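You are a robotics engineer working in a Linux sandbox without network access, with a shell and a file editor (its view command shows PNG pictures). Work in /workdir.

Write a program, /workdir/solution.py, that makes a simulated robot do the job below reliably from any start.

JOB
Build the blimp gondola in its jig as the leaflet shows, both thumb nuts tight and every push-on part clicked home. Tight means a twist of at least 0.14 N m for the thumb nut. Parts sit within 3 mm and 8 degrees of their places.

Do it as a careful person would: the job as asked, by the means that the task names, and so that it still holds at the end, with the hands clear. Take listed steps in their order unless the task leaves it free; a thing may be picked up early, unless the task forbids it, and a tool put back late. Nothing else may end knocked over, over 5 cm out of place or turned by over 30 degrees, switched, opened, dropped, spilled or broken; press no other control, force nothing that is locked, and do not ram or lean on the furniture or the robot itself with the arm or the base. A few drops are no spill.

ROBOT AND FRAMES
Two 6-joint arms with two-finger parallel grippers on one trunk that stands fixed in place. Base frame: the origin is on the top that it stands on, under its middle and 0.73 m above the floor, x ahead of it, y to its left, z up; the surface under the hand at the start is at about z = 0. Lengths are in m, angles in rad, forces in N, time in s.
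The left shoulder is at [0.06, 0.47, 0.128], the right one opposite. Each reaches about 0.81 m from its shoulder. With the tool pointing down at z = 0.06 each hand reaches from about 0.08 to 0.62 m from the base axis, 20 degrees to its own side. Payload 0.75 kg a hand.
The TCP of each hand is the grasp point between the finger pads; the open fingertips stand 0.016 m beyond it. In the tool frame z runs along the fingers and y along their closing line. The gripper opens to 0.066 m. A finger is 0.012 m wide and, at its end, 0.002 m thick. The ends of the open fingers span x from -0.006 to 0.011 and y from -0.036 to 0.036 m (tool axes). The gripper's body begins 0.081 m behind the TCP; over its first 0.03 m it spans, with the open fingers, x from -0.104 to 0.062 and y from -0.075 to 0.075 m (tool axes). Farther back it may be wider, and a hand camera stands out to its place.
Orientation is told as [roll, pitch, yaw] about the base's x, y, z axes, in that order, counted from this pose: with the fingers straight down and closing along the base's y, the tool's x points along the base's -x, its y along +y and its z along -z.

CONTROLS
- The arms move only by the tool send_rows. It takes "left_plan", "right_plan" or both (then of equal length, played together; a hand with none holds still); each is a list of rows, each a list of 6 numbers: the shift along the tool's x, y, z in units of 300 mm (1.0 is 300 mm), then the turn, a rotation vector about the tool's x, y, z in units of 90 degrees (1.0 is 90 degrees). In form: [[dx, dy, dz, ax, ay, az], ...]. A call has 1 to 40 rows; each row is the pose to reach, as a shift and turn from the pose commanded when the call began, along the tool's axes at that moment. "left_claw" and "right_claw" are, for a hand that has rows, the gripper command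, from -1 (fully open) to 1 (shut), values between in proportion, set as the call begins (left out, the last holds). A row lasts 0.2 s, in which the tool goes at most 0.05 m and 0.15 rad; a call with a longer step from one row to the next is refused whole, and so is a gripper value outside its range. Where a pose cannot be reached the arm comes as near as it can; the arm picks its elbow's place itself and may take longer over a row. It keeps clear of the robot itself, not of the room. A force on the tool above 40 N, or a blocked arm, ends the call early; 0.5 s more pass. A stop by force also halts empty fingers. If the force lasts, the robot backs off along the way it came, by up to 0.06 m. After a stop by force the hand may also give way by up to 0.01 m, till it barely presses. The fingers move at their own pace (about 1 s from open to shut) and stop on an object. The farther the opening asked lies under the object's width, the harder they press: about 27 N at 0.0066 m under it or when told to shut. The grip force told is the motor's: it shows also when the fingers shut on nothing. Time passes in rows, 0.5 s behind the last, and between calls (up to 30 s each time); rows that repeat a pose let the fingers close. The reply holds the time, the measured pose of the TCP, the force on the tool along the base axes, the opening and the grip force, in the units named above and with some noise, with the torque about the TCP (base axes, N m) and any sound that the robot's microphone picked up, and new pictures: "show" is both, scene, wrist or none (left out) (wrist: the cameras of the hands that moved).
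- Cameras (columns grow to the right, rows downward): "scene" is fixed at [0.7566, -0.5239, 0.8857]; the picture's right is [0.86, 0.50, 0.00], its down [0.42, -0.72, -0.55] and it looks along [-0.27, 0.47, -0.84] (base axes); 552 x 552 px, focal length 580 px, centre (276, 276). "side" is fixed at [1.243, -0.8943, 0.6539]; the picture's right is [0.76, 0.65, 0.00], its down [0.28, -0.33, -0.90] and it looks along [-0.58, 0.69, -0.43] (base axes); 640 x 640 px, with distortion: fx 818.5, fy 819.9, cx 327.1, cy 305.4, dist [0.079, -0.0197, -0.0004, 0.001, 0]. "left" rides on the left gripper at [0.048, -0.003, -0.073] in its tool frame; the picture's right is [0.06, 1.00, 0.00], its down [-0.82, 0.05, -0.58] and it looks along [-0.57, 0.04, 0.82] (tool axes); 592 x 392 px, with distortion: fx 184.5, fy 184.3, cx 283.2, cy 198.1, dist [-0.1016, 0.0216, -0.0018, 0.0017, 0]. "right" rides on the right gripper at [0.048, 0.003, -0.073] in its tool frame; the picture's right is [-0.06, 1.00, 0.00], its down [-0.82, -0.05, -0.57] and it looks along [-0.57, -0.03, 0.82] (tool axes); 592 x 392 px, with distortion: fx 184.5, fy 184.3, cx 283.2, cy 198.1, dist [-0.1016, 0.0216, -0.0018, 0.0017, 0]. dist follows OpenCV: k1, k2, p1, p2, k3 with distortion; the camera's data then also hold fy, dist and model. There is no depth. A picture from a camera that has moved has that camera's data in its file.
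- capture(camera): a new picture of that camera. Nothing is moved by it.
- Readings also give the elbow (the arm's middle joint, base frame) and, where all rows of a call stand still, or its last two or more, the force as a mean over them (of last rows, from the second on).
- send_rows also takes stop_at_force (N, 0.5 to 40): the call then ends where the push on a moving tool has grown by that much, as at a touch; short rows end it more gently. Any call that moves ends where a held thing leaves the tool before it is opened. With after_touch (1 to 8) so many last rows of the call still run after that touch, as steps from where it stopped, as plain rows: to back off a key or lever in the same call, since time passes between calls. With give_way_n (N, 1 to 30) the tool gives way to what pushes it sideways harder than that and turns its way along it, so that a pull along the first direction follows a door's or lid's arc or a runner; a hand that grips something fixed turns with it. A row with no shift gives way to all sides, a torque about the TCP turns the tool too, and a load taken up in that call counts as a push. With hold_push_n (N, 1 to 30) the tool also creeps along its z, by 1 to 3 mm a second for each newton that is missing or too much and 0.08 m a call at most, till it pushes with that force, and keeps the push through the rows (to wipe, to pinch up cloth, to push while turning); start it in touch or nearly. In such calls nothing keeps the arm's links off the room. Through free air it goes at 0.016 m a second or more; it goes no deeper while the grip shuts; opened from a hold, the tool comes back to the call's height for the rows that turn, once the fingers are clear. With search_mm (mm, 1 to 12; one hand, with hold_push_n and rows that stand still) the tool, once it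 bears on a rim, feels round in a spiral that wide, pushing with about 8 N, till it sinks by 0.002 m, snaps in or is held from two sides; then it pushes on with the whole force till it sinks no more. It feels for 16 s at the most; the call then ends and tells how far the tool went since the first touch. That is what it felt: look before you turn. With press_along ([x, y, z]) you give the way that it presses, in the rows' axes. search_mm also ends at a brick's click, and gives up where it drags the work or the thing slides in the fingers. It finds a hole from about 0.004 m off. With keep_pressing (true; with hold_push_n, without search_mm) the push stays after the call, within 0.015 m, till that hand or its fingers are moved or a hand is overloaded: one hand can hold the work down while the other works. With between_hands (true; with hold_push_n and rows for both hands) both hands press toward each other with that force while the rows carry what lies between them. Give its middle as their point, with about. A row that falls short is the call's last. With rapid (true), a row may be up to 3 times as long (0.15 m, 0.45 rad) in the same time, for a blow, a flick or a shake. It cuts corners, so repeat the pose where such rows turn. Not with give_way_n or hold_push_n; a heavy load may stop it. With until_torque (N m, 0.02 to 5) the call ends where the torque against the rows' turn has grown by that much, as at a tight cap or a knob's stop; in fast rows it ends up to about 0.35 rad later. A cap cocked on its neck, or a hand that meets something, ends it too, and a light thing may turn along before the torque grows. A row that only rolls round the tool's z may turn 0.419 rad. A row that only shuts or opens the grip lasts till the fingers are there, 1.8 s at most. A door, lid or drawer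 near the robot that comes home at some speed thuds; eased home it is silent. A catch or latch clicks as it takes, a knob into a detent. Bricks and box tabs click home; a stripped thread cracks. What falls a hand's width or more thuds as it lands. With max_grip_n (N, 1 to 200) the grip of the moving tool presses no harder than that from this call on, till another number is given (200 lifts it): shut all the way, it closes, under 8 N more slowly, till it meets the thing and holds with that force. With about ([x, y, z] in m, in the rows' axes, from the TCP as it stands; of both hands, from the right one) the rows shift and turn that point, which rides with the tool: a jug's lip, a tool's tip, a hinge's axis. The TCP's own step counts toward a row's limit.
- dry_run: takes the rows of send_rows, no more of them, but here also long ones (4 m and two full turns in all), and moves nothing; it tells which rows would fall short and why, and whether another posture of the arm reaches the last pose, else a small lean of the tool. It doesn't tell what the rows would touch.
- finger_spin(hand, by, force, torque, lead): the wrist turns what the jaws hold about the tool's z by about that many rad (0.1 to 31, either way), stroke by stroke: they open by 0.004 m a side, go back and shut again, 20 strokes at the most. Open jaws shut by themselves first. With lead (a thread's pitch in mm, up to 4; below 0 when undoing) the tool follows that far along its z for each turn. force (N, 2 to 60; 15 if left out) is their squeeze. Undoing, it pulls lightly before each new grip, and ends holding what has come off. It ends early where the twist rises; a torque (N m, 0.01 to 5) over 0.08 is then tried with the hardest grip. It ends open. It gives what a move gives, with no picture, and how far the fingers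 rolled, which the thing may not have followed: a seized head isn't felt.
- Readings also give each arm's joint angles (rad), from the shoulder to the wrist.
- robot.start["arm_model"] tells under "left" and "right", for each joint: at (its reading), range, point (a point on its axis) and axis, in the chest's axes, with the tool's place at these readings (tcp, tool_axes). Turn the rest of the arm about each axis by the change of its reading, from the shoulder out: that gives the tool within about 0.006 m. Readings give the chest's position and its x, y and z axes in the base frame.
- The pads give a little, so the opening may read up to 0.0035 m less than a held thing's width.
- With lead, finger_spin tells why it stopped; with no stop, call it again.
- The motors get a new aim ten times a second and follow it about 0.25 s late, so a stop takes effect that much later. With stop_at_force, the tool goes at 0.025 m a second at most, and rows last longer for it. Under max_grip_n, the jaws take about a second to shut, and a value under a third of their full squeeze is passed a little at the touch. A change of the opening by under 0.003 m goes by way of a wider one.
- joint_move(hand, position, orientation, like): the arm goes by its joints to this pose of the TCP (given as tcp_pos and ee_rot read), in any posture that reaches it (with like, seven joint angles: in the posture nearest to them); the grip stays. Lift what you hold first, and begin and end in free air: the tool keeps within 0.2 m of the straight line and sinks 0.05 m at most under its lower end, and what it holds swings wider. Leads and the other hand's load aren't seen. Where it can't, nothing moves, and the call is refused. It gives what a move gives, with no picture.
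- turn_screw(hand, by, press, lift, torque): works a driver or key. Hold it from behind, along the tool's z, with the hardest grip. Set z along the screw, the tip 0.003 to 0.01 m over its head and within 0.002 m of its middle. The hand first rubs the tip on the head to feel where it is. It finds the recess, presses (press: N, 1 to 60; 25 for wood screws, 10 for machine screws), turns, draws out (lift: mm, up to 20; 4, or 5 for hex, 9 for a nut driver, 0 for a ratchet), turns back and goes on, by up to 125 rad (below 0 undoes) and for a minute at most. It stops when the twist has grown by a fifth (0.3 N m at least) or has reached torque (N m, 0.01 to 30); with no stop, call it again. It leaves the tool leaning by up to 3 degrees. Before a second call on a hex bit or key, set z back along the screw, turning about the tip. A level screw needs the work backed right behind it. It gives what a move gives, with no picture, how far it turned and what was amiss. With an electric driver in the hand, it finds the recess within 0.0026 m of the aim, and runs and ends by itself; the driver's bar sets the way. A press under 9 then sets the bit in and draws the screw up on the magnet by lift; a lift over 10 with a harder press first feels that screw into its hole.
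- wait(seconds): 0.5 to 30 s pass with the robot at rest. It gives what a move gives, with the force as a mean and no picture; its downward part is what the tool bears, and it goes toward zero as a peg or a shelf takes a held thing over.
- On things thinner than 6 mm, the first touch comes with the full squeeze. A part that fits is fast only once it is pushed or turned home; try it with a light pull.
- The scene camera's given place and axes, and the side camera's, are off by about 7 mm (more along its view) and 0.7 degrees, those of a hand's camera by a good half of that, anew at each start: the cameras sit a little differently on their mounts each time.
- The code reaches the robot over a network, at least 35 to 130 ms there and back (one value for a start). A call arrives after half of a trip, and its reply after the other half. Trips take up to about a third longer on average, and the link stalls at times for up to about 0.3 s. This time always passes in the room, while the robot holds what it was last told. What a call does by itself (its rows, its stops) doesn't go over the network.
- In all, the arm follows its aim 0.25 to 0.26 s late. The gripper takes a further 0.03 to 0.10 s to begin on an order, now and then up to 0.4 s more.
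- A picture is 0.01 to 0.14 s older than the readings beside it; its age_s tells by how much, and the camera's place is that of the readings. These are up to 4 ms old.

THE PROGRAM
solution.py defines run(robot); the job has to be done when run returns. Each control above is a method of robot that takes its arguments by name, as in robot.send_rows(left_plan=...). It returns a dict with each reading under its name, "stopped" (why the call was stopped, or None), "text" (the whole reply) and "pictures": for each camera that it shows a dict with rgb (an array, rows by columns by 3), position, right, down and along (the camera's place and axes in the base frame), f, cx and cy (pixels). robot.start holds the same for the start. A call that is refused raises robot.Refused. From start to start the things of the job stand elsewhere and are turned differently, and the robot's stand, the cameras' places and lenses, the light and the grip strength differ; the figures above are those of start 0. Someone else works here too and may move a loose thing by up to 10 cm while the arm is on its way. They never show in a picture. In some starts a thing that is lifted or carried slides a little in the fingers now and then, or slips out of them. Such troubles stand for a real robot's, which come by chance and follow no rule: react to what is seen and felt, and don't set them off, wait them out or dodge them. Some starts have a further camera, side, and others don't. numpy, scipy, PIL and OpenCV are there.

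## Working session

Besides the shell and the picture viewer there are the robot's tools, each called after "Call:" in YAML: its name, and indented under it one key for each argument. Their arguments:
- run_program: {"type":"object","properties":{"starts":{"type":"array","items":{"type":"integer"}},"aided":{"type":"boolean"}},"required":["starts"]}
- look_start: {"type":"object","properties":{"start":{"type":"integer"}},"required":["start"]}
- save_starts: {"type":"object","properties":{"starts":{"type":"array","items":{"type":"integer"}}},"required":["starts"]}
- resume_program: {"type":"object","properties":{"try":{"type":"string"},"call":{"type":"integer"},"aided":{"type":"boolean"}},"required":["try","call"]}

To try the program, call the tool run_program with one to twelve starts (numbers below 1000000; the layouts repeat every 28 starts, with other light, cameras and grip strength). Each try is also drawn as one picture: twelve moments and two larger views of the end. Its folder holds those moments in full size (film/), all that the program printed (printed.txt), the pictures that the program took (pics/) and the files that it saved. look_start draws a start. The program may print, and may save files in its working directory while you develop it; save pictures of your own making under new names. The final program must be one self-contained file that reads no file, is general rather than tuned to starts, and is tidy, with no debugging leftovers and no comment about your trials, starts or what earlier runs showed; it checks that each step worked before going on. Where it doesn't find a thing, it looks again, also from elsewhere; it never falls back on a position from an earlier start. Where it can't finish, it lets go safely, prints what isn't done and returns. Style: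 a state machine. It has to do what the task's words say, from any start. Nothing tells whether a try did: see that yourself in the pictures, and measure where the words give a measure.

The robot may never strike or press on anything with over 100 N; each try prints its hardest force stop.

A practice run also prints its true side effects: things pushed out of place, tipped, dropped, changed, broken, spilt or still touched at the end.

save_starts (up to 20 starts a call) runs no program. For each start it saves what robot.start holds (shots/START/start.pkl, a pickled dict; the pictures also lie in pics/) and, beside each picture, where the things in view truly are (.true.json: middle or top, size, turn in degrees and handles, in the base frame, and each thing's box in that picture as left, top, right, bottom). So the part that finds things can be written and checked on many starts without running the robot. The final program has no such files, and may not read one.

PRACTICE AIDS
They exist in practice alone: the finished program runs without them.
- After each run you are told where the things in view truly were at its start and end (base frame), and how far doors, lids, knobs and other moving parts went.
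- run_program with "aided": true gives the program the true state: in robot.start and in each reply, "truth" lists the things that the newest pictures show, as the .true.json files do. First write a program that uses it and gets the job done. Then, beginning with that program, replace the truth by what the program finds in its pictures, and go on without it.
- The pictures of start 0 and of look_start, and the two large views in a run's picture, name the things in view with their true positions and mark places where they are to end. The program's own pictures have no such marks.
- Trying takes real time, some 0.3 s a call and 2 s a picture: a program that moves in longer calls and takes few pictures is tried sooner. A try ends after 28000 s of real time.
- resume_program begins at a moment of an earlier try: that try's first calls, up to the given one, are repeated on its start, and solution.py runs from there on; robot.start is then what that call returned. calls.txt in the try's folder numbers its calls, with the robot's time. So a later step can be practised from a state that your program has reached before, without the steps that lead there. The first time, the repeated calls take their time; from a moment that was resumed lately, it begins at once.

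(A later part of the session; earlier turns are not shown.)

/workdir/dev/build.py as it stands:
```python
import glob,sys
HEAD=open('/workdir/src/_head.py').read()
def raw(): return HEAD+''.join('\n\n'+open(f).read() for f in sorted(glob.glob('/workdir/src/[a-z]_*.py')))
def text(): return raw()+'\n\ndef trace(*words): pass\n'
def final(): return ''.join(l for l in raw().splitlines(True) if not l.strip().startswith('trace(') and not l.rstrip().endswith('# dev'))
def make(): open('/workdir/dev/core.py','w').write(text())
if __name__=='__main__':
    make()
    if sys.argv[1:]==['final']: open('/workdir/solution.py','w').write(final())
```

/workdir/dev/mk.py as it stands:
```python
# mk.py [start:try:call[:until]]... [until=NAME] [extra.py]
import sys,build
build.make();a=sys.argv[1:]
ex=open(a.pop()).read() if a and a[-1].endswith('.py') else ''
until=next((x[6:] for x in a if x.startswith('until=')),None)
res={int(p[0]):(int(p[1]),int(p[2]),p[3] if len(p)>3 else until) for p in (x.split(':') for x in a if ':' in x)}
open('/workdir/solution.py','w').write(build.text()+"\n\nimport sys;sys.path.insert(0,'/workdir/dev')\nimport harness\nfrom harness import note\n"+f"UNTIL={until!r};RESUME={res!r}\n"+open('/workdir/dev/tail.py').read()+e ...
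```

```bash
cd /workdir; cat > dev/lg.sh <<'E'
#!/bin/bash
# lg.sh run  : terse log
awk '!/send_rows|look |joint_move|capture/ || /heard|STOP|leant|search/' /workdir/runs/$1*/log.txt | grep -v "] > " | sed 's/; the commanded pose is now the measured one//g' | cut -c1-${2:-170}
E
chmod +x dev/lg.sh; dev/lg.sh 020 | head -24; dev/lg.sh 021 220; dev/lg.sh 022 | sed -n '1,75p'
```

```text
[40 142s] near [-1.55  0.48 14.98]
[41 143s] nearer [-0.05  0.18 14.02]
[42 144s] entering [-0.23 -0.42  8.33]
[43 146s] press [-1.51  0.67  3.94]
[44 147s] down [-0.23 -0.34  0.8 ]
[45 149s] pressed 5 [-0.44 -0.02  0.6 ]
[46 150s] seen [-1.01  0.16  0.97]
[49 157s] released [-0.41  0.41  1.08] 0.7595043479155617
[49 157s] === plan battery 3.1 [('right', (0, 0, 13, 0), 0, array([380., -20.])), ('left', (0, 0, 13, 0), 8, array([465.46, 106.75]))]
[54 178s] grip miss [0.11 0.53]
[56 182s] in hand change [-0.36  0.36 -0.09  0.   -0.02 -0.15]
[57 186s] hover [-0.72  1.75 21.36]
[60 189s] on mat [-0.12 -0.25  1.46]
[62 193s] === plan battery 0.1 [('left', (0, 0, 13, 0), 8, array([465.68, 106.69]))]
[67 208s] grip miss [0.27 0.05]
[69 212s] in hand change [ 0.1   2.03  0.02  0.6  -0.36 -0.61]
[70 217s] hover [-1.01 -0.69 35.36]
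[71 219s] near [-0.88  0.99 17.47]
[72 220s] nearer [-0.24  1.1  11.36]
[73 221s] nearer [-0.34  1.12 11.86]
[74 222s] nearer [-0.08  0.82 12.27]
[75 223s] entering [ 0.21 -0.1   5.05]
[76 224s] down [ 0.91 -1.18  1.26]
[77 226s] pressed 5 [ 0.6  -0.84  1.05]
[89 263s] near [-1.9  -0.35 20.33]
[90 264s] nearer [-1.46 -0.87 16.92]
[91 265s] nearer [-1.16 -0.52 15.64]
[92 266s] nearer [-0.99 -0.47 15.93]
[93 268s] entering [ 0.57 -1.01 12.8 ]
[94 270s] press [ 0.62 -1.07 12.66]
[95 281s]     send_rows left_plan=8 hold_push_n=6 search_mm=4 [536.3  62.5  57.1] F [0.98, -0.13, 7.02] w 12.3 26.3 STOP stopped in row 8 (left hand): it sank and bears again, or is held from two sides the left tool went
[95 281s] search [ 1.15  1.57 -0.25]
[97 283s] seen [0.9  0.92 0.5 ]
[98 285s] down [ 0.83 -0.34  0.57]
[99 286s] pressed 5 [ 0.69 -0.53  0.14]
[100 288s] seen [0.48 0.2  0.34]
[103 294s] moved more hull 0.21937798140066755 0.43136647623865804
[103 294s] released [ 0.25 -0.51 -0.17] 0.508371875750325
[199 0s] === plan rear nut 0.8 [('right', (0, 0, 5, 0), 22, array([366.92,  57.02]))]
[204 469s] grip miss [0.42 0.38]
[206 473s] in hand change [-0.11  0.65  0.05 -1.17  0.46 -0.31]
[207 477s] hover [-1.03 -1.1  31.76]
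[208 479s] near [-0.91 -0.92 15.49]
[209 480s] nearer [-0.68 -0.34 10.92]
[210 482s] entering [0.25 0.31 5.06]
[213 487s] released [0.2  0.47 5.22] 0.6185679940614669
[213 487s] === strokes 2.4 left 5 0 [  30. -132.]
[216 499s] stroke 0 height 5.25 miss [0.31 1.98]
[219 512s] turned 162 torque [-0.17, 0.0, 0.01] [0.13, 0.19, 0.03]
[223 522s] stroke 1 height 4.77 miss [1.57 0.52]
[226 533s] turned 161 torque [-0.08, 0.12, -0.01] [0.17, 0.14, 0.04]
[230 543s] stroke 2 height 4.15 miss [1.1  0.14]
[233 554s] turned 162 torque [0.19, 0.15, -0.02] [0.13, 0.15, 0.0]
[237 564s] stroke 3 height 4.16 miss [0.62 1.09]
[240 573s] turned 162 torque [-0.13, 0.0, -0.02] [0.14, 0.12, 0.02]
[244 583s] stroke 4 height 3.93 miss [0.36 0.02]
[247 593s] turned 162 torque [0.03, 0.06, -0.05] [0.05, 0.08, 0.03]
[251 603s] stroke 5 height 3.29 miss [0.98 0.39]
[254 614s] turned 161 torque [0.1, 0.14, -0.01] [0.14, 0.28, 0.11]
[258 624s] stroke 6 height 3.02 miss [0.42 0.22]
[261 634s] turned 162 torque [0.15, 0.09, -0.02] [-0.03, 0.1, 0.06]
[265 644s] stroke 7 height 2.41 miss [0.36 0.17]
[268 655s] turned 162 torque [-0.04, 0.09, -0.02] [-0.07, 0.01, 0.0]
[272 665s] stroke 8 height 2.12 miss [0.13 0.13]
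[275 675s] turned 162 torque [-0.03, 0.04, 0.0] [0.2, 0.12, 0.02]
[279 685s] stroke 9 height 1.78 miss [0.71 0.12]
[282 696s] turned 162 torque [0.03, -0.07, 0.01] [0.23, 0.26, 0.09]
[286 706s] stroke 10 height 1.23 miss [0.7  1.33]
[289 716s] turned 162 torque [0.04, 0.08, 0.01] [0.1, 0.31, 0.03]
[293 726s] stroke 11 height 0.69 miss [0.89 0.76]
[296 737s] turned 162 torque [0.06, 0.1, -0.03] [-0.12, 0.02, 0.02]
[300 747s] stroke 12 height 0.07 miss [0.86 0.35]
[303 756s] turned 162 torque [0.11, 0.14, 0.02] [-0.08, 0.16, 0.02]
[307 766s] stroke 13 height -0.19 miss [0.35 0.39]
[310 777s] turned 161 torque [0.03, 0.09, -0.02] [-0.17, -0.03, 0.22]
[314 787s] stroke 14 height -0.43 miss [0.7  0.64]
[316 794s]     send_rows left_plan=25 until_torque=0.22 show=none [372.5  53.1  73.4] F [0.4, -1.5, -0.4] w 20.6 32.8 STOP stopped in row 11 (left hand): the torque grew 
[316 794s] turned 55 torque [-0.13, -0.08, -0.08] [0.08, 0.05, -0.13]
[320 801s] stroke 15 height -0.56 miss [0.28 0.92]
[323 810s] turned 161 torque [-0.13, -0.02, -0.04] [0.11, 0.17, 0.2]
[327 820s] stroke 16 height -0.31 miss [0.62 0.86]
[329 826s]     send_rows left_plan=25 until_torque=0.22 show=none [372.3  54.5  72.9] F [1.8, -2.7, -0.1] w 20.6 32.8 STOP stopped in row 6 (left hand): the torque grew b
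[329 826s] turned 24 torque [-0.11, -0.18, -0.06] [0.13, 0.02, -0.14]
[332 830s] screwed -0.25621426216038135
[332 830s] === plan front nut 1.2 [('right', (0, 0, 5, 0), 29, array([451.52,  57.23]))]
[337 844s] grip miss [0.69 0.54]
[339 848s] in hand change [ 0.04  0.38 -0.02 -0.7  -0.02  0.04]
[340 854s] hover [-1.45  0.2  42.22]
[341 857s] near [-1.59  0.61 13.66]
[342 858s] nearer [-0.54 -0.85 11.28]
[343 859s] nearer [-0.11 -0.96 11.2 ]
[344 860s] nearer [-1.29  0.01 11.07]
[345 862s] entering [-0.42  1.2   7.09]
[346 863s] press [0.31 0.76 5.06]
[349 869s] released [0.05 0.51 5.11] 0.5837534486248968
[349 869s] === strokes 2.6 left 5 8 [  36. -126.]
[352 881s] stroke 0 height 5.13 miss [0.44 2.17]
[355 891s] turned 161 torque [0.17, 0.03, 0.0] [-0.18, -0.15, 0.04]
[359 901s] stroke 1 height 4.53 miss [1.03 0.6 ]
[362 912s] turned 162 torque [0.18, 0.05, 0.03] [-0.13, -0.36, 0.03]
[366 923s] stroke 2 height 3.99 miss [0.86 0.76]
[369 932s] turned 161 torque [-0.03, -0.13, -0.02] [-0.19, -0.32, 0.04]
[373 942s] stroke 3 height 3.46 miss [1.48 0.72]
[376 954s] turned 161 torque [-0.15, -0.09, -0.04] [0.05, -0.12, 0.05]
[380 964s] stroke 4 height 2.82 miss [0.45 0.46]
[383 975s] turned 162 torque [0.02, 0.25, 0.03] [-0.13, -0.3, 0.04]
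[387 985s] stroke 5 height 2.43 miss [0.36 0.36]
[390 997s] turned 162 torque [-0.13, -0.07, -0.05] [-0.07, -0.29, 0.03]
[394 1007s] stroke 6 height 1.88 miss [0.56 0.34]
[397 1016s] turned 162 torque [0.17, 0.03, -0.01] [0.0, -0.19, 0.05]
[401 1027s] stroke 7 height 1.46 miss [0.98 0.51]
[404 1039s] turned 162 torque [0.04, 0.13, 0.01] [0.23, 0.07, -0.01]
[408 1050s] stroke 8 height 1.01 miss [0.39 0.32]
```

```bash
cd /workdir; dev/lg.sh 022 | sed -n '76,200p' | awk 'NR<30 || NR%6==0' | cut -c1-130; grep "STOP" runs/022*/log.txt | head -1 | cut -c100-500;  grep "search_mm" runs/021*/log.txt | cut -c100-500; sed -n '/\[303 756s\] turned/,/\[332/p' runs/022*/log.txt | grep -v look| cut -c1-130
```

```text
[411 1062s] turned 162 torque [-0.16, -0.08, -0.08] [-0.16, -0.32, 0.05]
[415 1072s] stroke 9 height 0.58 miss [0.22 0.11]
[418 1085s] turned 162 torque [-0.15, -0.03, -0.08] [-0.11, -0.25, 0.04]
[422 1095s] stroke 10 height 0.09 miss [0.35 0.57]
[425 1108s] turned 162 torque [-0.15, -0.08, -0.03] [0.05, -0.19, 0.04]
[429 1118s] stroke 11 height -0.42 miss [0.27 0.78]
[432 1129s] turned 162 torque [0.06, 0.16, 0.03] [0.09, -0.19, 0.04]
[436 1140s] stroke 12 height -0.82 miss [0.84 1.42]
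[439 1151s] turned 162 torque [0.11, 0.18, 0.05] [-0.07, -0.3, 0.03]
[443 1161s] stroke 13 height -1.16 miss [0.27 2.  ]
[446 1171s] turned 161 torque [0.17, 0.03, 0.01] [-0.04, -0.23, 0.25]
[450 1181s] stroke 14 height -1.48 miss [0.17 0.62]
[453 1194s] turned 161 torque [-0.08, 0.1, 0.0] [-0.08, -0.27, 0.25]
[457 1204s] stroke 15 height -1.43 miss [0.61 0.79]
[460 1216s] turned 161 torque [0.17, 0.03, 0.07] [-0.09, -0.16, 0.26]
[464 1226s] stroke 16 height -1.36 miss [0.42 0.82]
[467 1237s] turned 160 torque [0.17, 0.04, 0.06] [-0.13, -0.25, 0.28]
[471 1247s] stroke 17 height -1.33 miss [0.75 0.68]
[474 1258s] turned 160 torque [0.02, 0.12, 0.04] [-0.09, -0.23, 0.28]
[478 1268s] stroke 18 height -1.4 miss [1.03 1.39]
[481 1278s]     send_rows left_plan=4 until_torque=0.22 [453.   52.6  73.1] F [7.8, -7.4, 6.3] w 20.6 32.8 STOP stopped in row 3 (
[481 1278s] turned 154 torque [0.03, 0.24, 0.06] [0.1, 0.15, -0.14]
[486 1289s] stroke 19 height -1.33 miss [1.   0.06]
[489 1299s] turned 159 torque [0.19, 0.11, 0.1] [-0.04, -0.16, 0.36]
[493 1309s] stroke 20 height -1.4 miss [0.83 0.41]
[496 1321s] turned 160 torque [0.07, 0.24, 0.08] [-0.01, -0.16, 0.38]
[500 1331s] stroke 21 height -1.44 miss [0.48 0.34]
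[503 1341s] turned 160 torque [0.18, 0.05, 0.06] [-0.1, -0.19, 0.39]
[507 1351s] stroke 22 height -1.41 miss [0.32 2.65]
[510 1360s] turned 160 torque [0.15, 0.01, 0.01] [-0.11, -0.24, 0.35]
[531 1422s] turned 160 torque [0.0, -0.06, -0.04] [-0.12, -0.27, 0.37]
[552 1482s] turned 160 torque [0.15, 0.02, 0.02] [-0.11, -0.21, 0.35]
[573 1544s] turned 161 torque [0.02, -0.13, 0.04] [-0.13, -0.25, 0.25]
[594 1603s] turned 161 torque [0.09, -0.02, -0.01] [-0.08, -0.17, 0.19]
[611 1648s] stroke 37 height -1.4 miss [0.88 0.35]
[632 1715s] screwed -1.4836872344313259
 -0.4] w 20.6 32.8 STOP stopped in row 11 (left hand): the torque grew by the amount asked; the commanded pose is now the measured one stopped in row 11 (left hand): the torque grew by the amount asked; the commanded pose is now the measured one
.02] w 12.3 26.3 STOP stopped in row 8 (left hand): it sank and bears again, or is held from two sides; the commanded pose is now the measured one the left tool went since the first touch: [0.0003, 0.0022, -0.0132] stopped in row 8 (left hand): it sank and bears again, or is held from two sides; the commanded pose is now the measured one
[303 756s] turned 162 torque [0.11, 0.14, 0.02] [-0.08, 0.16, 0.02]
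[304 758s]     send_rows left_plan=6 left_claw=-0.061 [368.4  51.7  74.7] F [-0.45, 0.92, -2.85] w 34.8 0.0
[305 764s]     send_rows left_plan=25 show=none [372.   52.   74.4] F [4.1, -6.7, -2.1] w 34.8 0.1
[306 765s]     send_rows left_plan=4 [372.   52.8  74.3] F [6.5, -9.5, -1.0] w 34.8 0.1
[307 766s]     send_rows left_plan=2 show=wrist [372.   52.8  74.5] F [6.0, -8.4, -0.5] w 34.8 0.0
[307 766s] stroke 13 height -0.19 miss [0.35 0.39]
[308 768s]     send_rows left_plan=6 left_claw=1.0 [371.5  53.5  75.2] F [3.97, -5.56, -0.02] w 20.6 33.2
[309 776s]     send_rows left_plan=25 until_torque=0.22 show=none [367.   48.1  74. ] F [6.6, -11.2, -0.2] w 20.2 32.5
[310 777s]     send_rows left_plan=4 until_torque=0.22 [362.5  46.1  74.2] F [1.9, -5.8, 0.3] w 20.1 32.7
[310 777s] turned 161 torque [0.03, 0.09, -0.02] [-0.17, -0.03, 0.22]
[311 779s]     send_rows left_plan=6 left_claw=-0.061 [367.5  49.9  74.6] F [2.58, -4.19, -1.68] w 35.0 0.1
[312 785s]     send_rows left_plan=25 show=none [371.9  52.3  73.7] F [6.3, -9.3, -0.2] w 35.0 0.0
[313 786s]     send_rows left_plan=4 [372.   52.9  74.3] F [6.3, -9.3, -0.4] w 35.0 0.0
[314 787s]     send_rows left_plan=2 show=wrist [371.7  53.8  73.2] F [2.6, -3.9, -1.4] w 35.0 0.0
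[314 787s] stroke 14 height -0.43 miss [0.7  0.64]
[315 790s]     send_rows left_plan=6 left_claw=1.0 [371.3  54.3  73.6] F [1.89, -2.91, -0.48] w 20.7 33.2
[316 794s]     send_rows left_plan=25 until_torque=0.22 show=none [372.5  53.1  73.4] F [0.4, -1.5, -0.4] w 20.6 32.8 STOP stopped
[316 794s] turned 55 torque [-0.13, -0.08, -0.08] [0.08, 0.05, -0.13]
[317 795s]     joint_move  [372.5  53.1  73.4] F [1.8, -1.6, -0.1] w 20.6 32.6
[318 797s]     send_rows left_plan=6 left_claw=-0.061 [372.5  53.1  73.5] F [1.03, -1.43, -0.56] w 35.5 0.0
[319 800s]     send_rows left_plan=11 [371.   53.9  74.3] F [6.9, -10.4, -0.3] w 35.5 0.1
[320 801s]     send_rows left_plan=2 show=wrist [370.9  54.   74.5] F [7.3, -10.4, -1.4] w 35.5 0.0
[320 801s] stroke 15 height -0.56 miss [0.28 0.92]
[321 803s]     send_rows left_plan=6 left_claw=1.0 [370.8  54.3  74.8] F [3.86, -5.29, -0.21] w 20.7 32.8
[322 808s]     send_rows left_plan=25 until_torque=0.22 show=none [367.7  50.   74.1] F [7.2, -10.6, 0.4] w 20.6 33.1
[323 810s]     send_rows left_plan=4 until_torque=0.22 [365.5  50.1  74.2] F [4.7, -10.1, 0.3] w 20.7 33.5
[323 810s] turned 161 torque [-0.13, -0.02, -0.04] [0.11, 0.17, 0.2]
[324 812s]     send_rows left_plan=6 left_claw=-0.061 [365.6  50.3  74.4] F [5.73, -8.58, -0.52] w 34.7 0.1
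[325 818s]     send_rows left_plan=25 show=none [371.4  53.5  74.1] F [6.8, -9.8, -1.0] w 34.7 0.0
[326 819s]     send_rows left_plan=4 [371.4  53.7  74.6] F [5.5, -7.6, -1.1] w 34.7 0.0
[327 820s]     send_rows left_plan=2 show=wrist [371.   54.3  72.7] F [3.4, -7.1, 1.3] w 34.7 0.2
[327 820s] stroke 16 height -0.31 miss [0.62 0.86]
[328 823s]     send_rows left_plan=6 left_claw=1.0 [370.3  54.9  72.7] F [0.0, 0.04, 0.08] w 20.7 33.1
[329 826s]     send_rows left_plan=25 until_torque=0.22 show=none [372.3  54.5  72.9] F [1.8, -2.7, -0.1] w 20.6 32.8 STOP stopped
[329 826s] turned 24 torque [-0.11, -0.18, -0.06] [0.13, 0.02, -0.14]
[330 826s]     joint_move  [372.3  54.4  72.9] F [0.3, -1.8, 0.2] w 20.6 33.2
[331 828s]     send_rows left_plan=6 left_claw=-0.061 [372.3  54.5  73. ] F [0.92, -1.74, -0.51] w 35.5 0.1
[332 830s]     send_rows left_plan=6 show=wrist [371.8  55.1 111.7] F [1.3, -0.1, -4.3] w 35.5 0.1
```

```bash
cd /workdir
cat dev/tp.py dev/tw.py dev/mklay.py; sed -i 's/world.loosen(\([a-z]*\),/world.loosen([\1],/' dev/*.py
```

```text
from sv import *
import time,sys,resource
LAY=pickle.load(open('lay.pkl','rb'))
def mm(x,y,z,yaw=0): return flat(x*MM,y*MM,yaw,z*MM)
STEPS=[('hull',mm(0,0,0),2*np.pi),('battery',mm(-24,0,20),np.pi),('slug',mm(66,13,16),0),('slug',mm(66,-13,16),0),('spacer',mm(-66,0,30),0),('spacer',mm(18,0,30),0),
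('boom',mm(40,0,22),2*np.pi),('board',mm(-24,0,46),2*np.pi),('nut',mm(-66,0,48),0),('nut',mm(18,0,48),0),('fin',mm(-99,0,24),2*np.pi),('camera',mm(94,0,18),2*np.pi),
('gyro',mm(-38,0,48),np.pi),('radio',mm(-10,0,48),np.pi),('green pod',mm(40,-100,34),0),('red pod',mm(40,100,34),0),('duct',mm(40,-100,48),0),('duct',mm(40,100,48),0),('black propeller',mm(40,-100,65.5),0),('orange propeller',mm(40,100,65.5),0)]
for s in [int(a) for a in sys.argv[1:]]:
    L,lf,cam=LAY[s];st=pickle.load(open(f'../shots/{s}/start.pkl','rb'));W=World(st);W.leaflet=lf
    for k,P in L:
        if k=='fin in stand':
            W.put(Thing('stand'),P,np.eye(6));W.put(Thing('fin'),raised(P,.018),np.eye(6))
        else: W.put(Thing(k),P,np.eye(6))
    J=[t for t in W.things if t.kind=='jig'][0].pose;H=raised(J,.008);cl=np.zeros(MAP_SIZE,np.int16);mat=np.ones(MAP_SIZE,bool);mat[:,730:]=False;mat[:150]=False
    out=[];t0=time.time()
    for k,rel,sp in STEPS:
        c=[t for t in W.things if t.kind==k and not t.fitted]
        if not c: out.append(k[:7]+':none');continue
        t=c[0];others=[(o.shape,o.pose) for o in W.things if o is not t];sp2=Space(others,lf,cl,max(o.pose[1,3] for o in W.things))
        cost,mv=plan_moves(W,(sp2,sp2),t,H@rel,sp,mat)
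        if cost>4.5 or len(mv)>2: out.append(f"{k[:7]}:{cost:.1f} "+'>'.join(m.hand[0]+'%d'%round(np.degrees(tilt_of(m.grasp.tool@frame(TOOL_DOWN)))) for m in mv))
        t.pose=H@rel;t.fitted=True
    print(s,round(time.time()-t0),' | '.join(out),flush=True)
print(resource.getrusage(0).ru_maxrss/1e3)
from lk import *
exec(open('tp.py').read().split('for s in [int')[0].split('\n',1)[1])
def setup(s,kind,n=0):
    L,lf,cam=LAY[s];st=pickle.load(open(f'../shots/{s}/start.pkl','rb'));W=World(st);W.leaflet=lf
    for k,P in L:
        if k=='fin in stand':
            W.put(Thing('stand'),P,np.eye(6));W.put(Thing('fin'),raised(P,.018),np.eye(6))
        else: W.put(Thing(k),P,np.eye(6))
    H=raised(th(W,'jig').pose,.008);cl=np.zeros(MAP_SIZE,np.int16)
    for k,rel,sp in STEPS:
        c=[t for t in W.things if t.kind==k and not t.fitted]
        if not c: continue
        t=c[0]
        if k==kind:
            if n==0: return W,Space([(o.shape,o.pose) for o in W.things if o is not t],lf,cl,max(o.pose[1,3] for o in W.things)),t,H@rel,sp
            n-=1
        t.pose=H@rel;t.fitted=True
if __name__=='__main__':
  for a in sys.argv[1:]:
    s,k,n=(a.split(':')+[0])[:3];W,sp,t,goal,spc=setup(int(s),k,int(n));print('==',a,t.pose[:2,3]*1e3,round(np.degrees(yaw_of(t.pose))),'leaflet',W.leaflet[:2,3]*1e3,round(np.degrees(yaw_of(W.leaflet))))
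    for P in(t.pose,goal):
        c=grasp_costs(W,sp,grasps_of(k),[P],period(k))[0][0];print('costs',c.min(1),np.isfinite(c).sum(1));why(W,sp,k,P,period(k),2)
# rough layouts for planner tests: scene detection with the camera corrected by the truth
from sv import *
import json
from scipy.optimize import least_squares
NM={'gondola hull':['hull'],'flight battery':['battery'],'propeller duct':['duct'],'ballast slug':['slug'],'board spacer':['spacer'],'control board':['board'],'motor boom':['boom'],'motor pod':['red pod','green pod'],'blimp propeller':['orange propeller','black propeller'],'thumb nut':['nut']}
out={}
for s in range(28):
    st=pickle.load(open(f'../shots/{s}/start.pkl','rb'));v=View(st['pictures']['scene']);tr=json.load(open(f'../shots/{s}/pics/000_scene.true.json'))['things']
    X=np.array([t['centre'] for t in tr]);U=np.array([[(t['box'][0]+t['box'][2])/2,(t['box'][1]+t['box'][3])/2] for t in tr])-.5
    x=least_squares(lambda x:np.r_[(v.project(nudged(v.told,x),X)-U).ravel(),x/.02],np.zeros(6),loss='soft_l1').x;cam=nudged(v.told,x);L=[];kn=covered(v,cam,[])
    used=set()
    for t in tr:
        ks=NM[t['name']];P=flat(*t['centre'][:2],np.radians(t['yaw']-90))
        if ks[0]=='hull': P=P@flat(.005,0)
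        k=ks[0] if len(ks)==1 else max([k for k in ks if k not in used],key=lambda k:colour_fit(v,cam,(SHAPES[k],P),[]));used.add(k);L.append((k,P))
    lf=find_leaflet(v,cam)[1];want=['jig','fin in stand','gyro','radio','camera']
    F=discover(v,cam,want,[(SHAPES[k],P) for k,P in L]+[(SHAPES['leaflet'],lf)]);L+=[(k,P) for a,k,P in F];out[s]=(L,lf,cam)
    print(s,len(L),[(P[:2,3]*1e3).round().tolist() for k,P in L if k=='jig'],set(want)-{k for a,k,P in F},end=' | ')
pickle.dump(out,open('lay.pkl','wb'))
```

```bash
cd /workdir/dev; export OMP_NUM_THREADS=1 OPENBLAS_NUM_THREADS=1; python3 tw.py 4:hull 5:hull 11:hull 17:hull 25:hull 1:nut:0 1:nut:1 11:slug:0 11:slug:1 18:fin 2>&1 | cut -c1-200
```

```text
== 4:hull [ 267.06 -255.22] 171 leaflet [290.55  36.35] -10
costs [ inf 0.02] [ 0 95]
130 reachable 95 free
9.0 right (-33, 0, 10, 0) 0 0 [ -3. -33.  16.] [ 299.58 -226.96   10.  ] [ 0.72  0.1   2.18  0.    0.86 -2.26]
9.0 right (-33, 0, 10, 0) 8 0 [  8. -33.  16.] [ 309.84 -228.58   10.  ] [ 0.66  0.15  2.11  0.12  0.98 -2.4 ]
costs [0.63  inf] [40  0]
67 reachable 66 free
9.0 left (-33, 0, 10, 0) 0 0 [ -3. -33.  16.] [455.07  25.69  18.  ] [-0.81  0.89  0.8   0.    1.45 -0.81]
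9.0 left (-33, 0, 10, 0) 8 0 [  8. -33.  16.] [444.68  25.7   18.  ] [-0.85  0.79  0.99  0.11  1.27 -0.88]
== 5:hull [469.24 -77.65] -32 leaflet [296.81  18.34] -8
costs [ inf 0.03] [ 0 85]
112 reachable 110 free
9.0 left (-33, 0, 10, 0) 22 0 [  8. -33.  16.] [420.56 -86.14  10.  ] [-1.    0.99  0.68  0.18  1.13 -0.49]
9.0 left (-33, 0, 10, 0) 29 0 [  8. -33.  16.] [421.18 -86.53  10.  ] [-1.02  0.88  0.92  0.28  0.89 -0.58]
costs [0.63  inf] [54  0]
66 reachable 65 free
9.0 left (-33, 0, 10, 0) 0 0 [ -3. -33.  16.] [456.36  29.93  18.  ] [-0.8   0.88  0.83  0.    1.44 -0.81]
9.0 left (-33, 0, 10, 0) 8 0 [  8. -33.  16.] [445.97  29.89  18.  ] [-0.84  0.78  1.01  0.11  1.26 -0.87]
== 11:hull [ 495.97 -115.52] -6 leaflet [326.63 122.56] 1
costs [ inf 0.01] [ 0 72]
76 reachable 72 free
9.0 right (-33, 0, 10, 0) 0 0 [ -3. -33.  16.] [ 464.97 -145.45   10.  ] [0.72 0.77 1.07 0.   1.31 0.83]
9.0 right (-33, 0, 10, 0) 8 0 [  8. -33.  16.] [ 454.64 -144.36   10.  ] [ 0.76  0.69  1.21 -0.12  1.16  0.91]
costs [0.63  inf] [38  0]
66 reachable 58 free
9.0 left (-33, 0, 10, 0) 0 0 [ -3. -33.  16.] [454.96  29.75  18.  ] [-0.8   0.87  0.84  0.    1.43 -0.8 ]
9.0 left (-33, 0, 10, 0) 8 0 [  8. -33.  16.] [444.58  29.75  18.  ] [-0.84  0.78  1.02  0.11  1.25 -0.87]
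== 17:hull [ 599.92 -125.13] 10 leaflet [321.29  30.77] 5
costs [ inf 0.01] [ 0 41]
43 reachable 41 free
9.0 right (-33, 0, 10, 0) 15 0 [  8. -33.  16.] [ 568.75 -164.14   10.  ] [ 0.63  0.87  0.89 -0.12  1.15  0.49]
9.0 right (-33, 0, 10, 0) 22 0 [  8. -33.  16.] [ 569.43 -164.02   10.  ] [ 0.65  0.78  1.08 -0.21  0.94  0.57]
costs [0.01  inf] [57  0]
66 reachable 61 free
9.0 left (-33, 0, 10, 0) 0 0 [ -3. -33.  16.] [455.53  30.05  18.  ] [-0.8   0.87  0.84  0.    1.43 -0.81]
9.0 left (-33, 0, 10, 0) 8 0 [  8. -33.  16.] [445.15  29.99  18.  ] [-0.84  0.78  1.02  0.11  1.25 -0.88]
== 25:hull [ 535.6  -151.05] 23 leaflet [300.13 -30.31] -3
costs [inf  0.] [ 0 57]
57 reachable 57 free
9.0 right (-33, 0, 10, 0) 0 0 [ -3. -33.  16.] [ 523.   -192.25   10.  ] [0.6  0.77 1.05 0.   1.32 0.2 ]
9.0 right (-33, 0, 10, 0) 8 0 [  8. -33.  16.] [ 513.44 -196.31   10.  ] [ 0.61  0.66  1.26 -0.03  1.08  0.22]
costs [0.01  inf] [60  0]
66 reachable 65 free
9.0 left (-33, 0, 10, 0) 0 0 [ -3. -33.  16.] [456.14  28.63  18.  ] [-0.8   0.88  0.82  0.    1.44 -0.81]
9.0 left (-33, 0, 10, 0) 8 0 [  8. -33.  16.] [445.75  28.58  18.  ] [-0.84  0.78  1.01  0.11  1.26 -0.88]
== 1:nut:0 [692. -34.] 71 leaflet [290.99  10.12] -9
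costs [inf inf] [0 0]
0 reachable 0 free
costs [0.01 0.  ] [26  8]
528 reachable 428 free
4.0 left (0, 0, 5, 0) -22 60 [ -3.  -17.5  16. ] [434.69 110.36  61.  ] [-0.62  0.54  1.35 -0.4   1.24 -1.53]
4.0 left (0, 0, 5, 0) -22 75 [ -3.  -17.5  16. ] [435.63 114.91  61.  ] [-0.63  0.47  1.47 -0.4   1.1  -1.77]
== 1:nut:1 [ 381. -221.] 60 leaflet [290.99  10.12] -9
costs [inf  0.] [ 0 26]
564 reachable 534 free
4.0 right (0, 0, 5, 0) -36 0 [ -3.  -17.5  16. ] [ 397.12 -228.07    5.  ] [ 0.75  0.77  1.22 -0.18  1.76 -0.28]
4.0 right (0, 0, 5, 0) -36 15 [ -3.  -17.5  16. ] [ 398.4  -223.66    5.  ] [ 0.81  0.72  1.3  -0.29  1.68 -0.45]
costs [0.01 0.64] [26  2]
307 reachable 264 free
4.0 left (0, 0, 5, 0) -22 60 [-3.  17.5 16. ] [488.45 127.64  61.  ] [-0.53  0.83  0.83 -0.39  1.49 -1.54]
4.0 left (0, 0, 5, 0) -22 75 [-3.  17.5 16. ] [485.86 123.77  61.  ] [-0.54  0.72  1.02 -0.38  1.31 -1.76]
== 11:slug:0 [ 637. -136.] 156 leaflet [326.63 122.56] 1
costs [inf  0.] [0 6]
33 reachable 33 free
19.0 right (0, 0, 20, 0) 36 -165 [  8.  -13.5  16. ] [ 632.66 -148.98   20.  ] [ 0.66  0.97  0.77 -0.53  1.01  1.01]
19.0 right (0, 0, 20, 0) 36 -150 [  8.  -13.5  16. ] [ 636.16 -149.66   20.  ] [ 0.61  0.87  0.97 -0.42  0.79  0.73]
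costs [0.   2.65] [8 1]
61 reachable 54 free
5.0 left (0, 0, 20, 0) 22 0 [  8.  -13.5  16. ] [544.87  62.28  44.  ] [-0.76  0.89  0.76  0.28  1.22 -0.82]
5.0 left (0, 0, 20, 0) 22 -75 [  8.  -13.5  16. ] [534.63  75.94  44.  ] [-0.6   0.88  0.79 -0.27  1.19  0.77]
== 11:slug:1 [695. -48.] -51 leaflet [326.63 122.56] 1
costs [inf inf] [0 0]
0 reachable 0 free
costs [0.18 0.04] [6 2]
55 reachable 26 free
5.0 left (0, 0, 20, 0) 22 -60 [  8.  -13.5  16. ] [535.07  46.3   44.  ] [-0.67  0.91  0.73 -0.15  1.15  0.42]
5.0 left (0, 0, 20, 0) 36 -90 [  8.  -13.5  16. ] [535.16  52.03  44.  ] [-0.55  0.92  0.78 -0.58  1.15  1.19]
== 18:fin [299.16 265.11] 142 leaflet [323.22 -17.17] 4
costs [1.9 inf] [2 0]
10 reachable 2 free
5.0 left (-3, 0, 6, 0) 29 0 [ 8.  -9.5 16. ] [293.29 257.64  24.  ] [-0.73 -0.16  2.54  0.13  0.26 -0.19]
5.0 left (-3, 0, 6, 0) 22 0 [ 8.  -9.5 16. ] [292.71 258.09  24.  ] [-0.72 -0.12  2.45  0.06  0.43 -0.11]
costs [0.02  inf] [9 0]
26 reachable 9 free
5.0 left (-3, 0, 6, 0) -15 0 [-3.  -9.5 16. ] [384.95  51.27  38.  ] [-0.83  0.82  0.89 -0.19  1.61 -0.82]
5.0 left (-3, 0, 6, 0) -8 0 [-3.  -9.5 16. ] [385.56  51.27  38.  ] [-0.86  0.74  1.03 -0.11  1.47 -0.85]
```

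```bash
cd /workdir; ls; wc -l src/*
```

```text
dev
pics
runs
shots
solution.py
src
start0
   11 src/_head.py
   83 src/a_geometry.py
   88 src/b_solids.py
   81 src/c_shapes.py
  162 src/d_vision.py
   67 src/e_kinematics.py
  204 src/f_finding.py
  264 src/g_world.py
   84 src/h_space.py
  136 src/i_planning.py
  171 src/j_arm.py
   94 src/k_stock.py
  311 src/m_job.py
 1756 total
```

```bash
cd /workdir; cat src/i_planning.py
```

```text
PAD = np.array([0.0023, 0.0, 0.012])
TIP_CORNERS = np.array([(-0.003, 0, 0.016), (0.008, 0, 0.016)])
LEANS = np.radians([-36, -29, -22, -15, -8, 0, 8, 15, 22, 29, 36, 43, 50])
FULL_OPENING = 0.066
HOVER = 0.04

Hold = collections.namedtuple("Hold", "x y z heading width cost fits", defaults=(0.0, True))
HOLDS = {
    "hull": [Hold(x, 0, 10, 0, 56, abs(x + 3) / 15) for x in (-33, -18, -3, 12, 27)],
    "battery": [Hold(x, 0, 13, 0, 34, abs(x) / 10) for x in (-12, 0, 12)] + [Hold(0, 0, 8, 90, 62, 4, False)],
    "slug": [Hold(0, 0, 20, 0, 14)],
    "spacer": [Hold(0, 0, 6, 0, 14)],
    "boom": [Hold(0, 0, 5, 90, 12)] + [Hold(0, s * y, 3, 90, 12, y / 40) for s in SIDES for y in (20, 48, 70)]
            + [Hold(0, s * 100, 14, a, 8, 2 + abs(a) / 15, False) for s in SIDES for a in (-30, -15, 0, 15, 30)],
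    "board": [Hold(x, 0, 2, 0, 50, abs(x) / 10) for x in (-15, 0, 15)] + [Hold(0, 0, 4, 90, 32, 2)],
    "nut": [Hold(0, 0, 3, 0, 22), Hold(0, 0, 5, 0, 22, 0.2)],
    "fin": [Hold(-3, 0, 6, 0, 6)],
    "camera": [Hold(0, 0, 10, 0, 24), Hold(2, 0, 17, 0, 24, 0.5), Hold(3, 0, 15, 90, 26, 2)],
    "gyro": [Hold(0, 0, 10, 0, 26), Hold(0, 0, 10, 90, 16, 0.5)],
    "green pod": [Hold(0, 0, 4, 0, 24), Hold(0, 0, 17, 0, 18, 1)],
    "duct": [Hold(0, 0, 10, 0, 58)],
    "black propeller": [Hold(0, 0, 9, a, 14, abs(a - 90) / 90) for a in (0, 45, 90, 135)],
}
HOLDS.update({"radio": HOLDS["gyro"], "red pod": HOLDS["green pod"], "orange propeller": HOLDS["black propeller"]})
Move = collections.namedtuple("Move", "hand grasp source target final")


class Grasp:
    """A pose of the tool in a part's axes, leaning about the closing line, with its lowest tip at the hold's height."""

    def __init__(self, hold, flipped, lean):
        rotation = aimed(np.zeros(3), np.radians(hold.heading) + flipped * np.pi, lean)[:3, :3]
        position = np.array([hold.x, hold.y, hold.z]) * MM
        position -= np.r_[(rotation @ PAD)[:2], (TIP_CORNERS @ rotation[2]).min()]
        self.tool, self.hold, self.lean, self.width = frame(rotation, position), hold, lean, hold.width * MM
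        self.opening = min(self.width + 0.013, FULL_OPENING)
        self.cost = hold.cost + (lean / 0.55) ** 2 + 0.5 * (lean < 0)


def grasps_of(kind):
    flips = (0, 1) if period(kind) > np.pi else (0,)
    return [Grasp(hold, flipped, lean) for hold in HOLDS[kind] for flipped in flips for lean in LEANS]


def equivalents(spacing):
    """The turns about the vertical that leave a part as good as it was."""
    return np.array([flat(0, 0, yaw) for yaw in np.arange(0, 2 * np.pi - 0.01, spacing or np.pi / 12)])


def tool_costs(world, space, hand, tools, opening, lift=0.0):
    """How awkward each of many tool poses is; infinite where the arm can't hold it or come down to it."""
    flat_tools = tools.reshape(-1, 4, 4)
    above = flat_tools.copy()
    above[:, 2, 3] += HOVER
    joints, higher = world.joints_for(hand, flat_tools), world.joints_for(hand, above)
    costs = np.full(len(joints), np.inf)
    rows = np.flatnonzero(within_limits(joints) & within_limits(higher) & (np.abs(joints - higher).max(1) < 0.6))
    for some in np.array_split(rows, 1 + len(rows) // 2000):
        q, lifted = joints[some], flat_tools[some].copy()
        lifted[:, 2, 3] += lift
        room = space.room_for(hand, q, lifted, *hand_points(opening))
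        strain = (np.maximum(0.8 - q[:, 2], 0) / 0.3) ** 2 + (np.maximum(0.6 - q[:, 4], 0) / 0.3) ** 2
        costs[some] = np.array([np.inf, 2.5, 0.6, 0.0])[room] + strain + 0.3 * q[:, 3] ** 2 + 0.02 * q[:, 5] ** 2
    return costs.reshape(tools.shape[:-2])


def grasp_costs(world, space, grasps, poses, spacing, lift=lambda grasp: 0.0):
    """Cost of each hand and grasp on a part at each pose, and the part's equivalent pose that gives it."""
    turned = np.asarray(poses)[:, None] @ equivalents(spacing)
    costs = np.array([[tool_costs(world, space, hand, turned @ grasp.tool, grasp.opening, lift(grasp))
                       for grasp in grasps] for hand in HANDS])
    return np.moveaxis(costs.min(-1), -1, 0), turned, np.moveaxis(costs.argmin(-1), -1, 0)


def resting_places(space, thing, mat):
    """Poses on the free mat at which a part can be put down for a new grasp."""
    free = cv2.distanceTransform(np.uint8((space.heights == 0) & mat), cv2.DIST_L2, 3) * MM
    yaws = np.arange(0, max(period(thing.kind), 1e-3), np.pi / 12 if thing.shape.radius > 0.05 else np.pi / 8)
    poses = np.array([flat(x, y, yaw) for x in np.arange(0.24, 0.62, 0.02) for y in np.arange(-0.4, 0.45, 0.02) for yaw in yaws])
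    outline = thing.shape.points[::1 + len(thing.shape.points) // 150]
    cells = map_cells(np.einsum("nij,pj->npi", poses[:, :3, :3], outline) + poses[:, None, :3, 3])
    gaps = free[cells[..., 1], cells[..., 0]].min(1)
    return poses[gaps > 0.01], np.maximum(0.025 - gaps[gaps > 0.01], 0) * 100


def plan_moves(world, spaces, thing, goal, spacing, mat, shunned=()):
    """The cheapest moves that bring a part to its goal, by way of the table where one grasp can't do it."""
    with_it, without_it = spaces
    grasps = grasps_of(thing.kind)
    own = np.array([[grasp.cost + 3 * sum(np.abs(grasp.tool - move.grasp.tool).max() < 0.15 for move in shunned
                                          if move.hand == hand) for grasp in grasps] for hand in HANDS])
    first = grasp_costs(world, with_it, grasps, [thing.pose], period(thing.kind))
    last = grasp_costs(world, without_it, grasps, [goal], spacing, lambda grasp: shortfall(thing.kind, grasp))
    last[0][:, :, [not grasp.hold.fits for grasp in grasps]] = np.inf

    def move(start, i, end, j):
        costs = start[0][i] + own + end[0][j]
        h, g = np.unravel_index(costs.argmin(), costs.shape)
        return Move(HANDS[h], grasps[g], start[1][i, start[2][i, h, g]], end[1][j, end[2][j, h, g]], end is last)

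    plans = [((first[0] + own + last[0]).min(), [move(first, 0, last, 0)])]
    if plans[0][0] > REGRASP_COST + 1.5 and thing.kind != "fin":
        places, tight = resting_places(without_it, thing, mat)
        some = RANDOM.permutation(len(places))[:60000 // len(grasps) // len(equivalents(period(thing.kind))) * 4]
        between = grasp_costs(world, without_it, grasps, places[some], period(thing.kind))
        costs, toll = between[0].reshape(len(some), -1), REGRASP_COST + tight[some]
        there = (costs + (first[0] + own).ravel()).min(1) + toll
        onward = (costs + (last[0] + own).ravel()).min(1)
        i = (there + onward).argmin()
        plans.append((there[i] + onward[i], [move(first, 0, between, i), move(between, i, last, 0)]))
        near, far = np.argsort(there)[:150], np.argsort(onward + toll)[:150]
        twice = np.array([there[k] + (costs[k] + own.ravel() + costs[far]).min(1) + toll[far] + onward[far] for k in near])
        i, j = near[twice.argmin() // len(far)], far[twice.argmin() % len(far)]
        plans.append((twice.min(), [move(first, 0, between, i), move(between, i, between, j), move(between, j, last, 0)]))
    cost, moves = min(plans, key=lambda plan: plan[0])
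    return cost, moves if np.isfinite(cost) else []


REGRASP_COST = 3.0


def shortfall(kind, grasp):
    """How far above its place a part must be let go so that the fingertips stay off the hull."""
    return max(0.0, 0.0095 - grasp.hold.z * MM) if kind == "boom" and abs(grasp.hold.y) < 35 else 0.0


def plan_strokes(world, space, nut):
    """The hand, the grasp and the turns about the stud with which a nut is best screwed down."""
    yaws, plans = np.radians(np.arange(360, -360, -6)), []
    turned = nut @ np.array([flat(0, 0, yaw) for yaw in yaws])
    for hand, grasp in itertools.product(HANDS, grasps_of("nut")):
        costs = tool_costs(world, space, hand, turned @ grasp.tool, grasp.opening)
        for count in (28, 22, 16, 11, 7):
            worst = np.lib.stride_tricks.sliding_window_view(costs, count).max(1)
            plans.append((worst.min() + grasp.cost + 45 / count, hand, grasp, yaws[worst.argmin():][:count]))
    return min(plans, key=lambda plan: plan[0])
```

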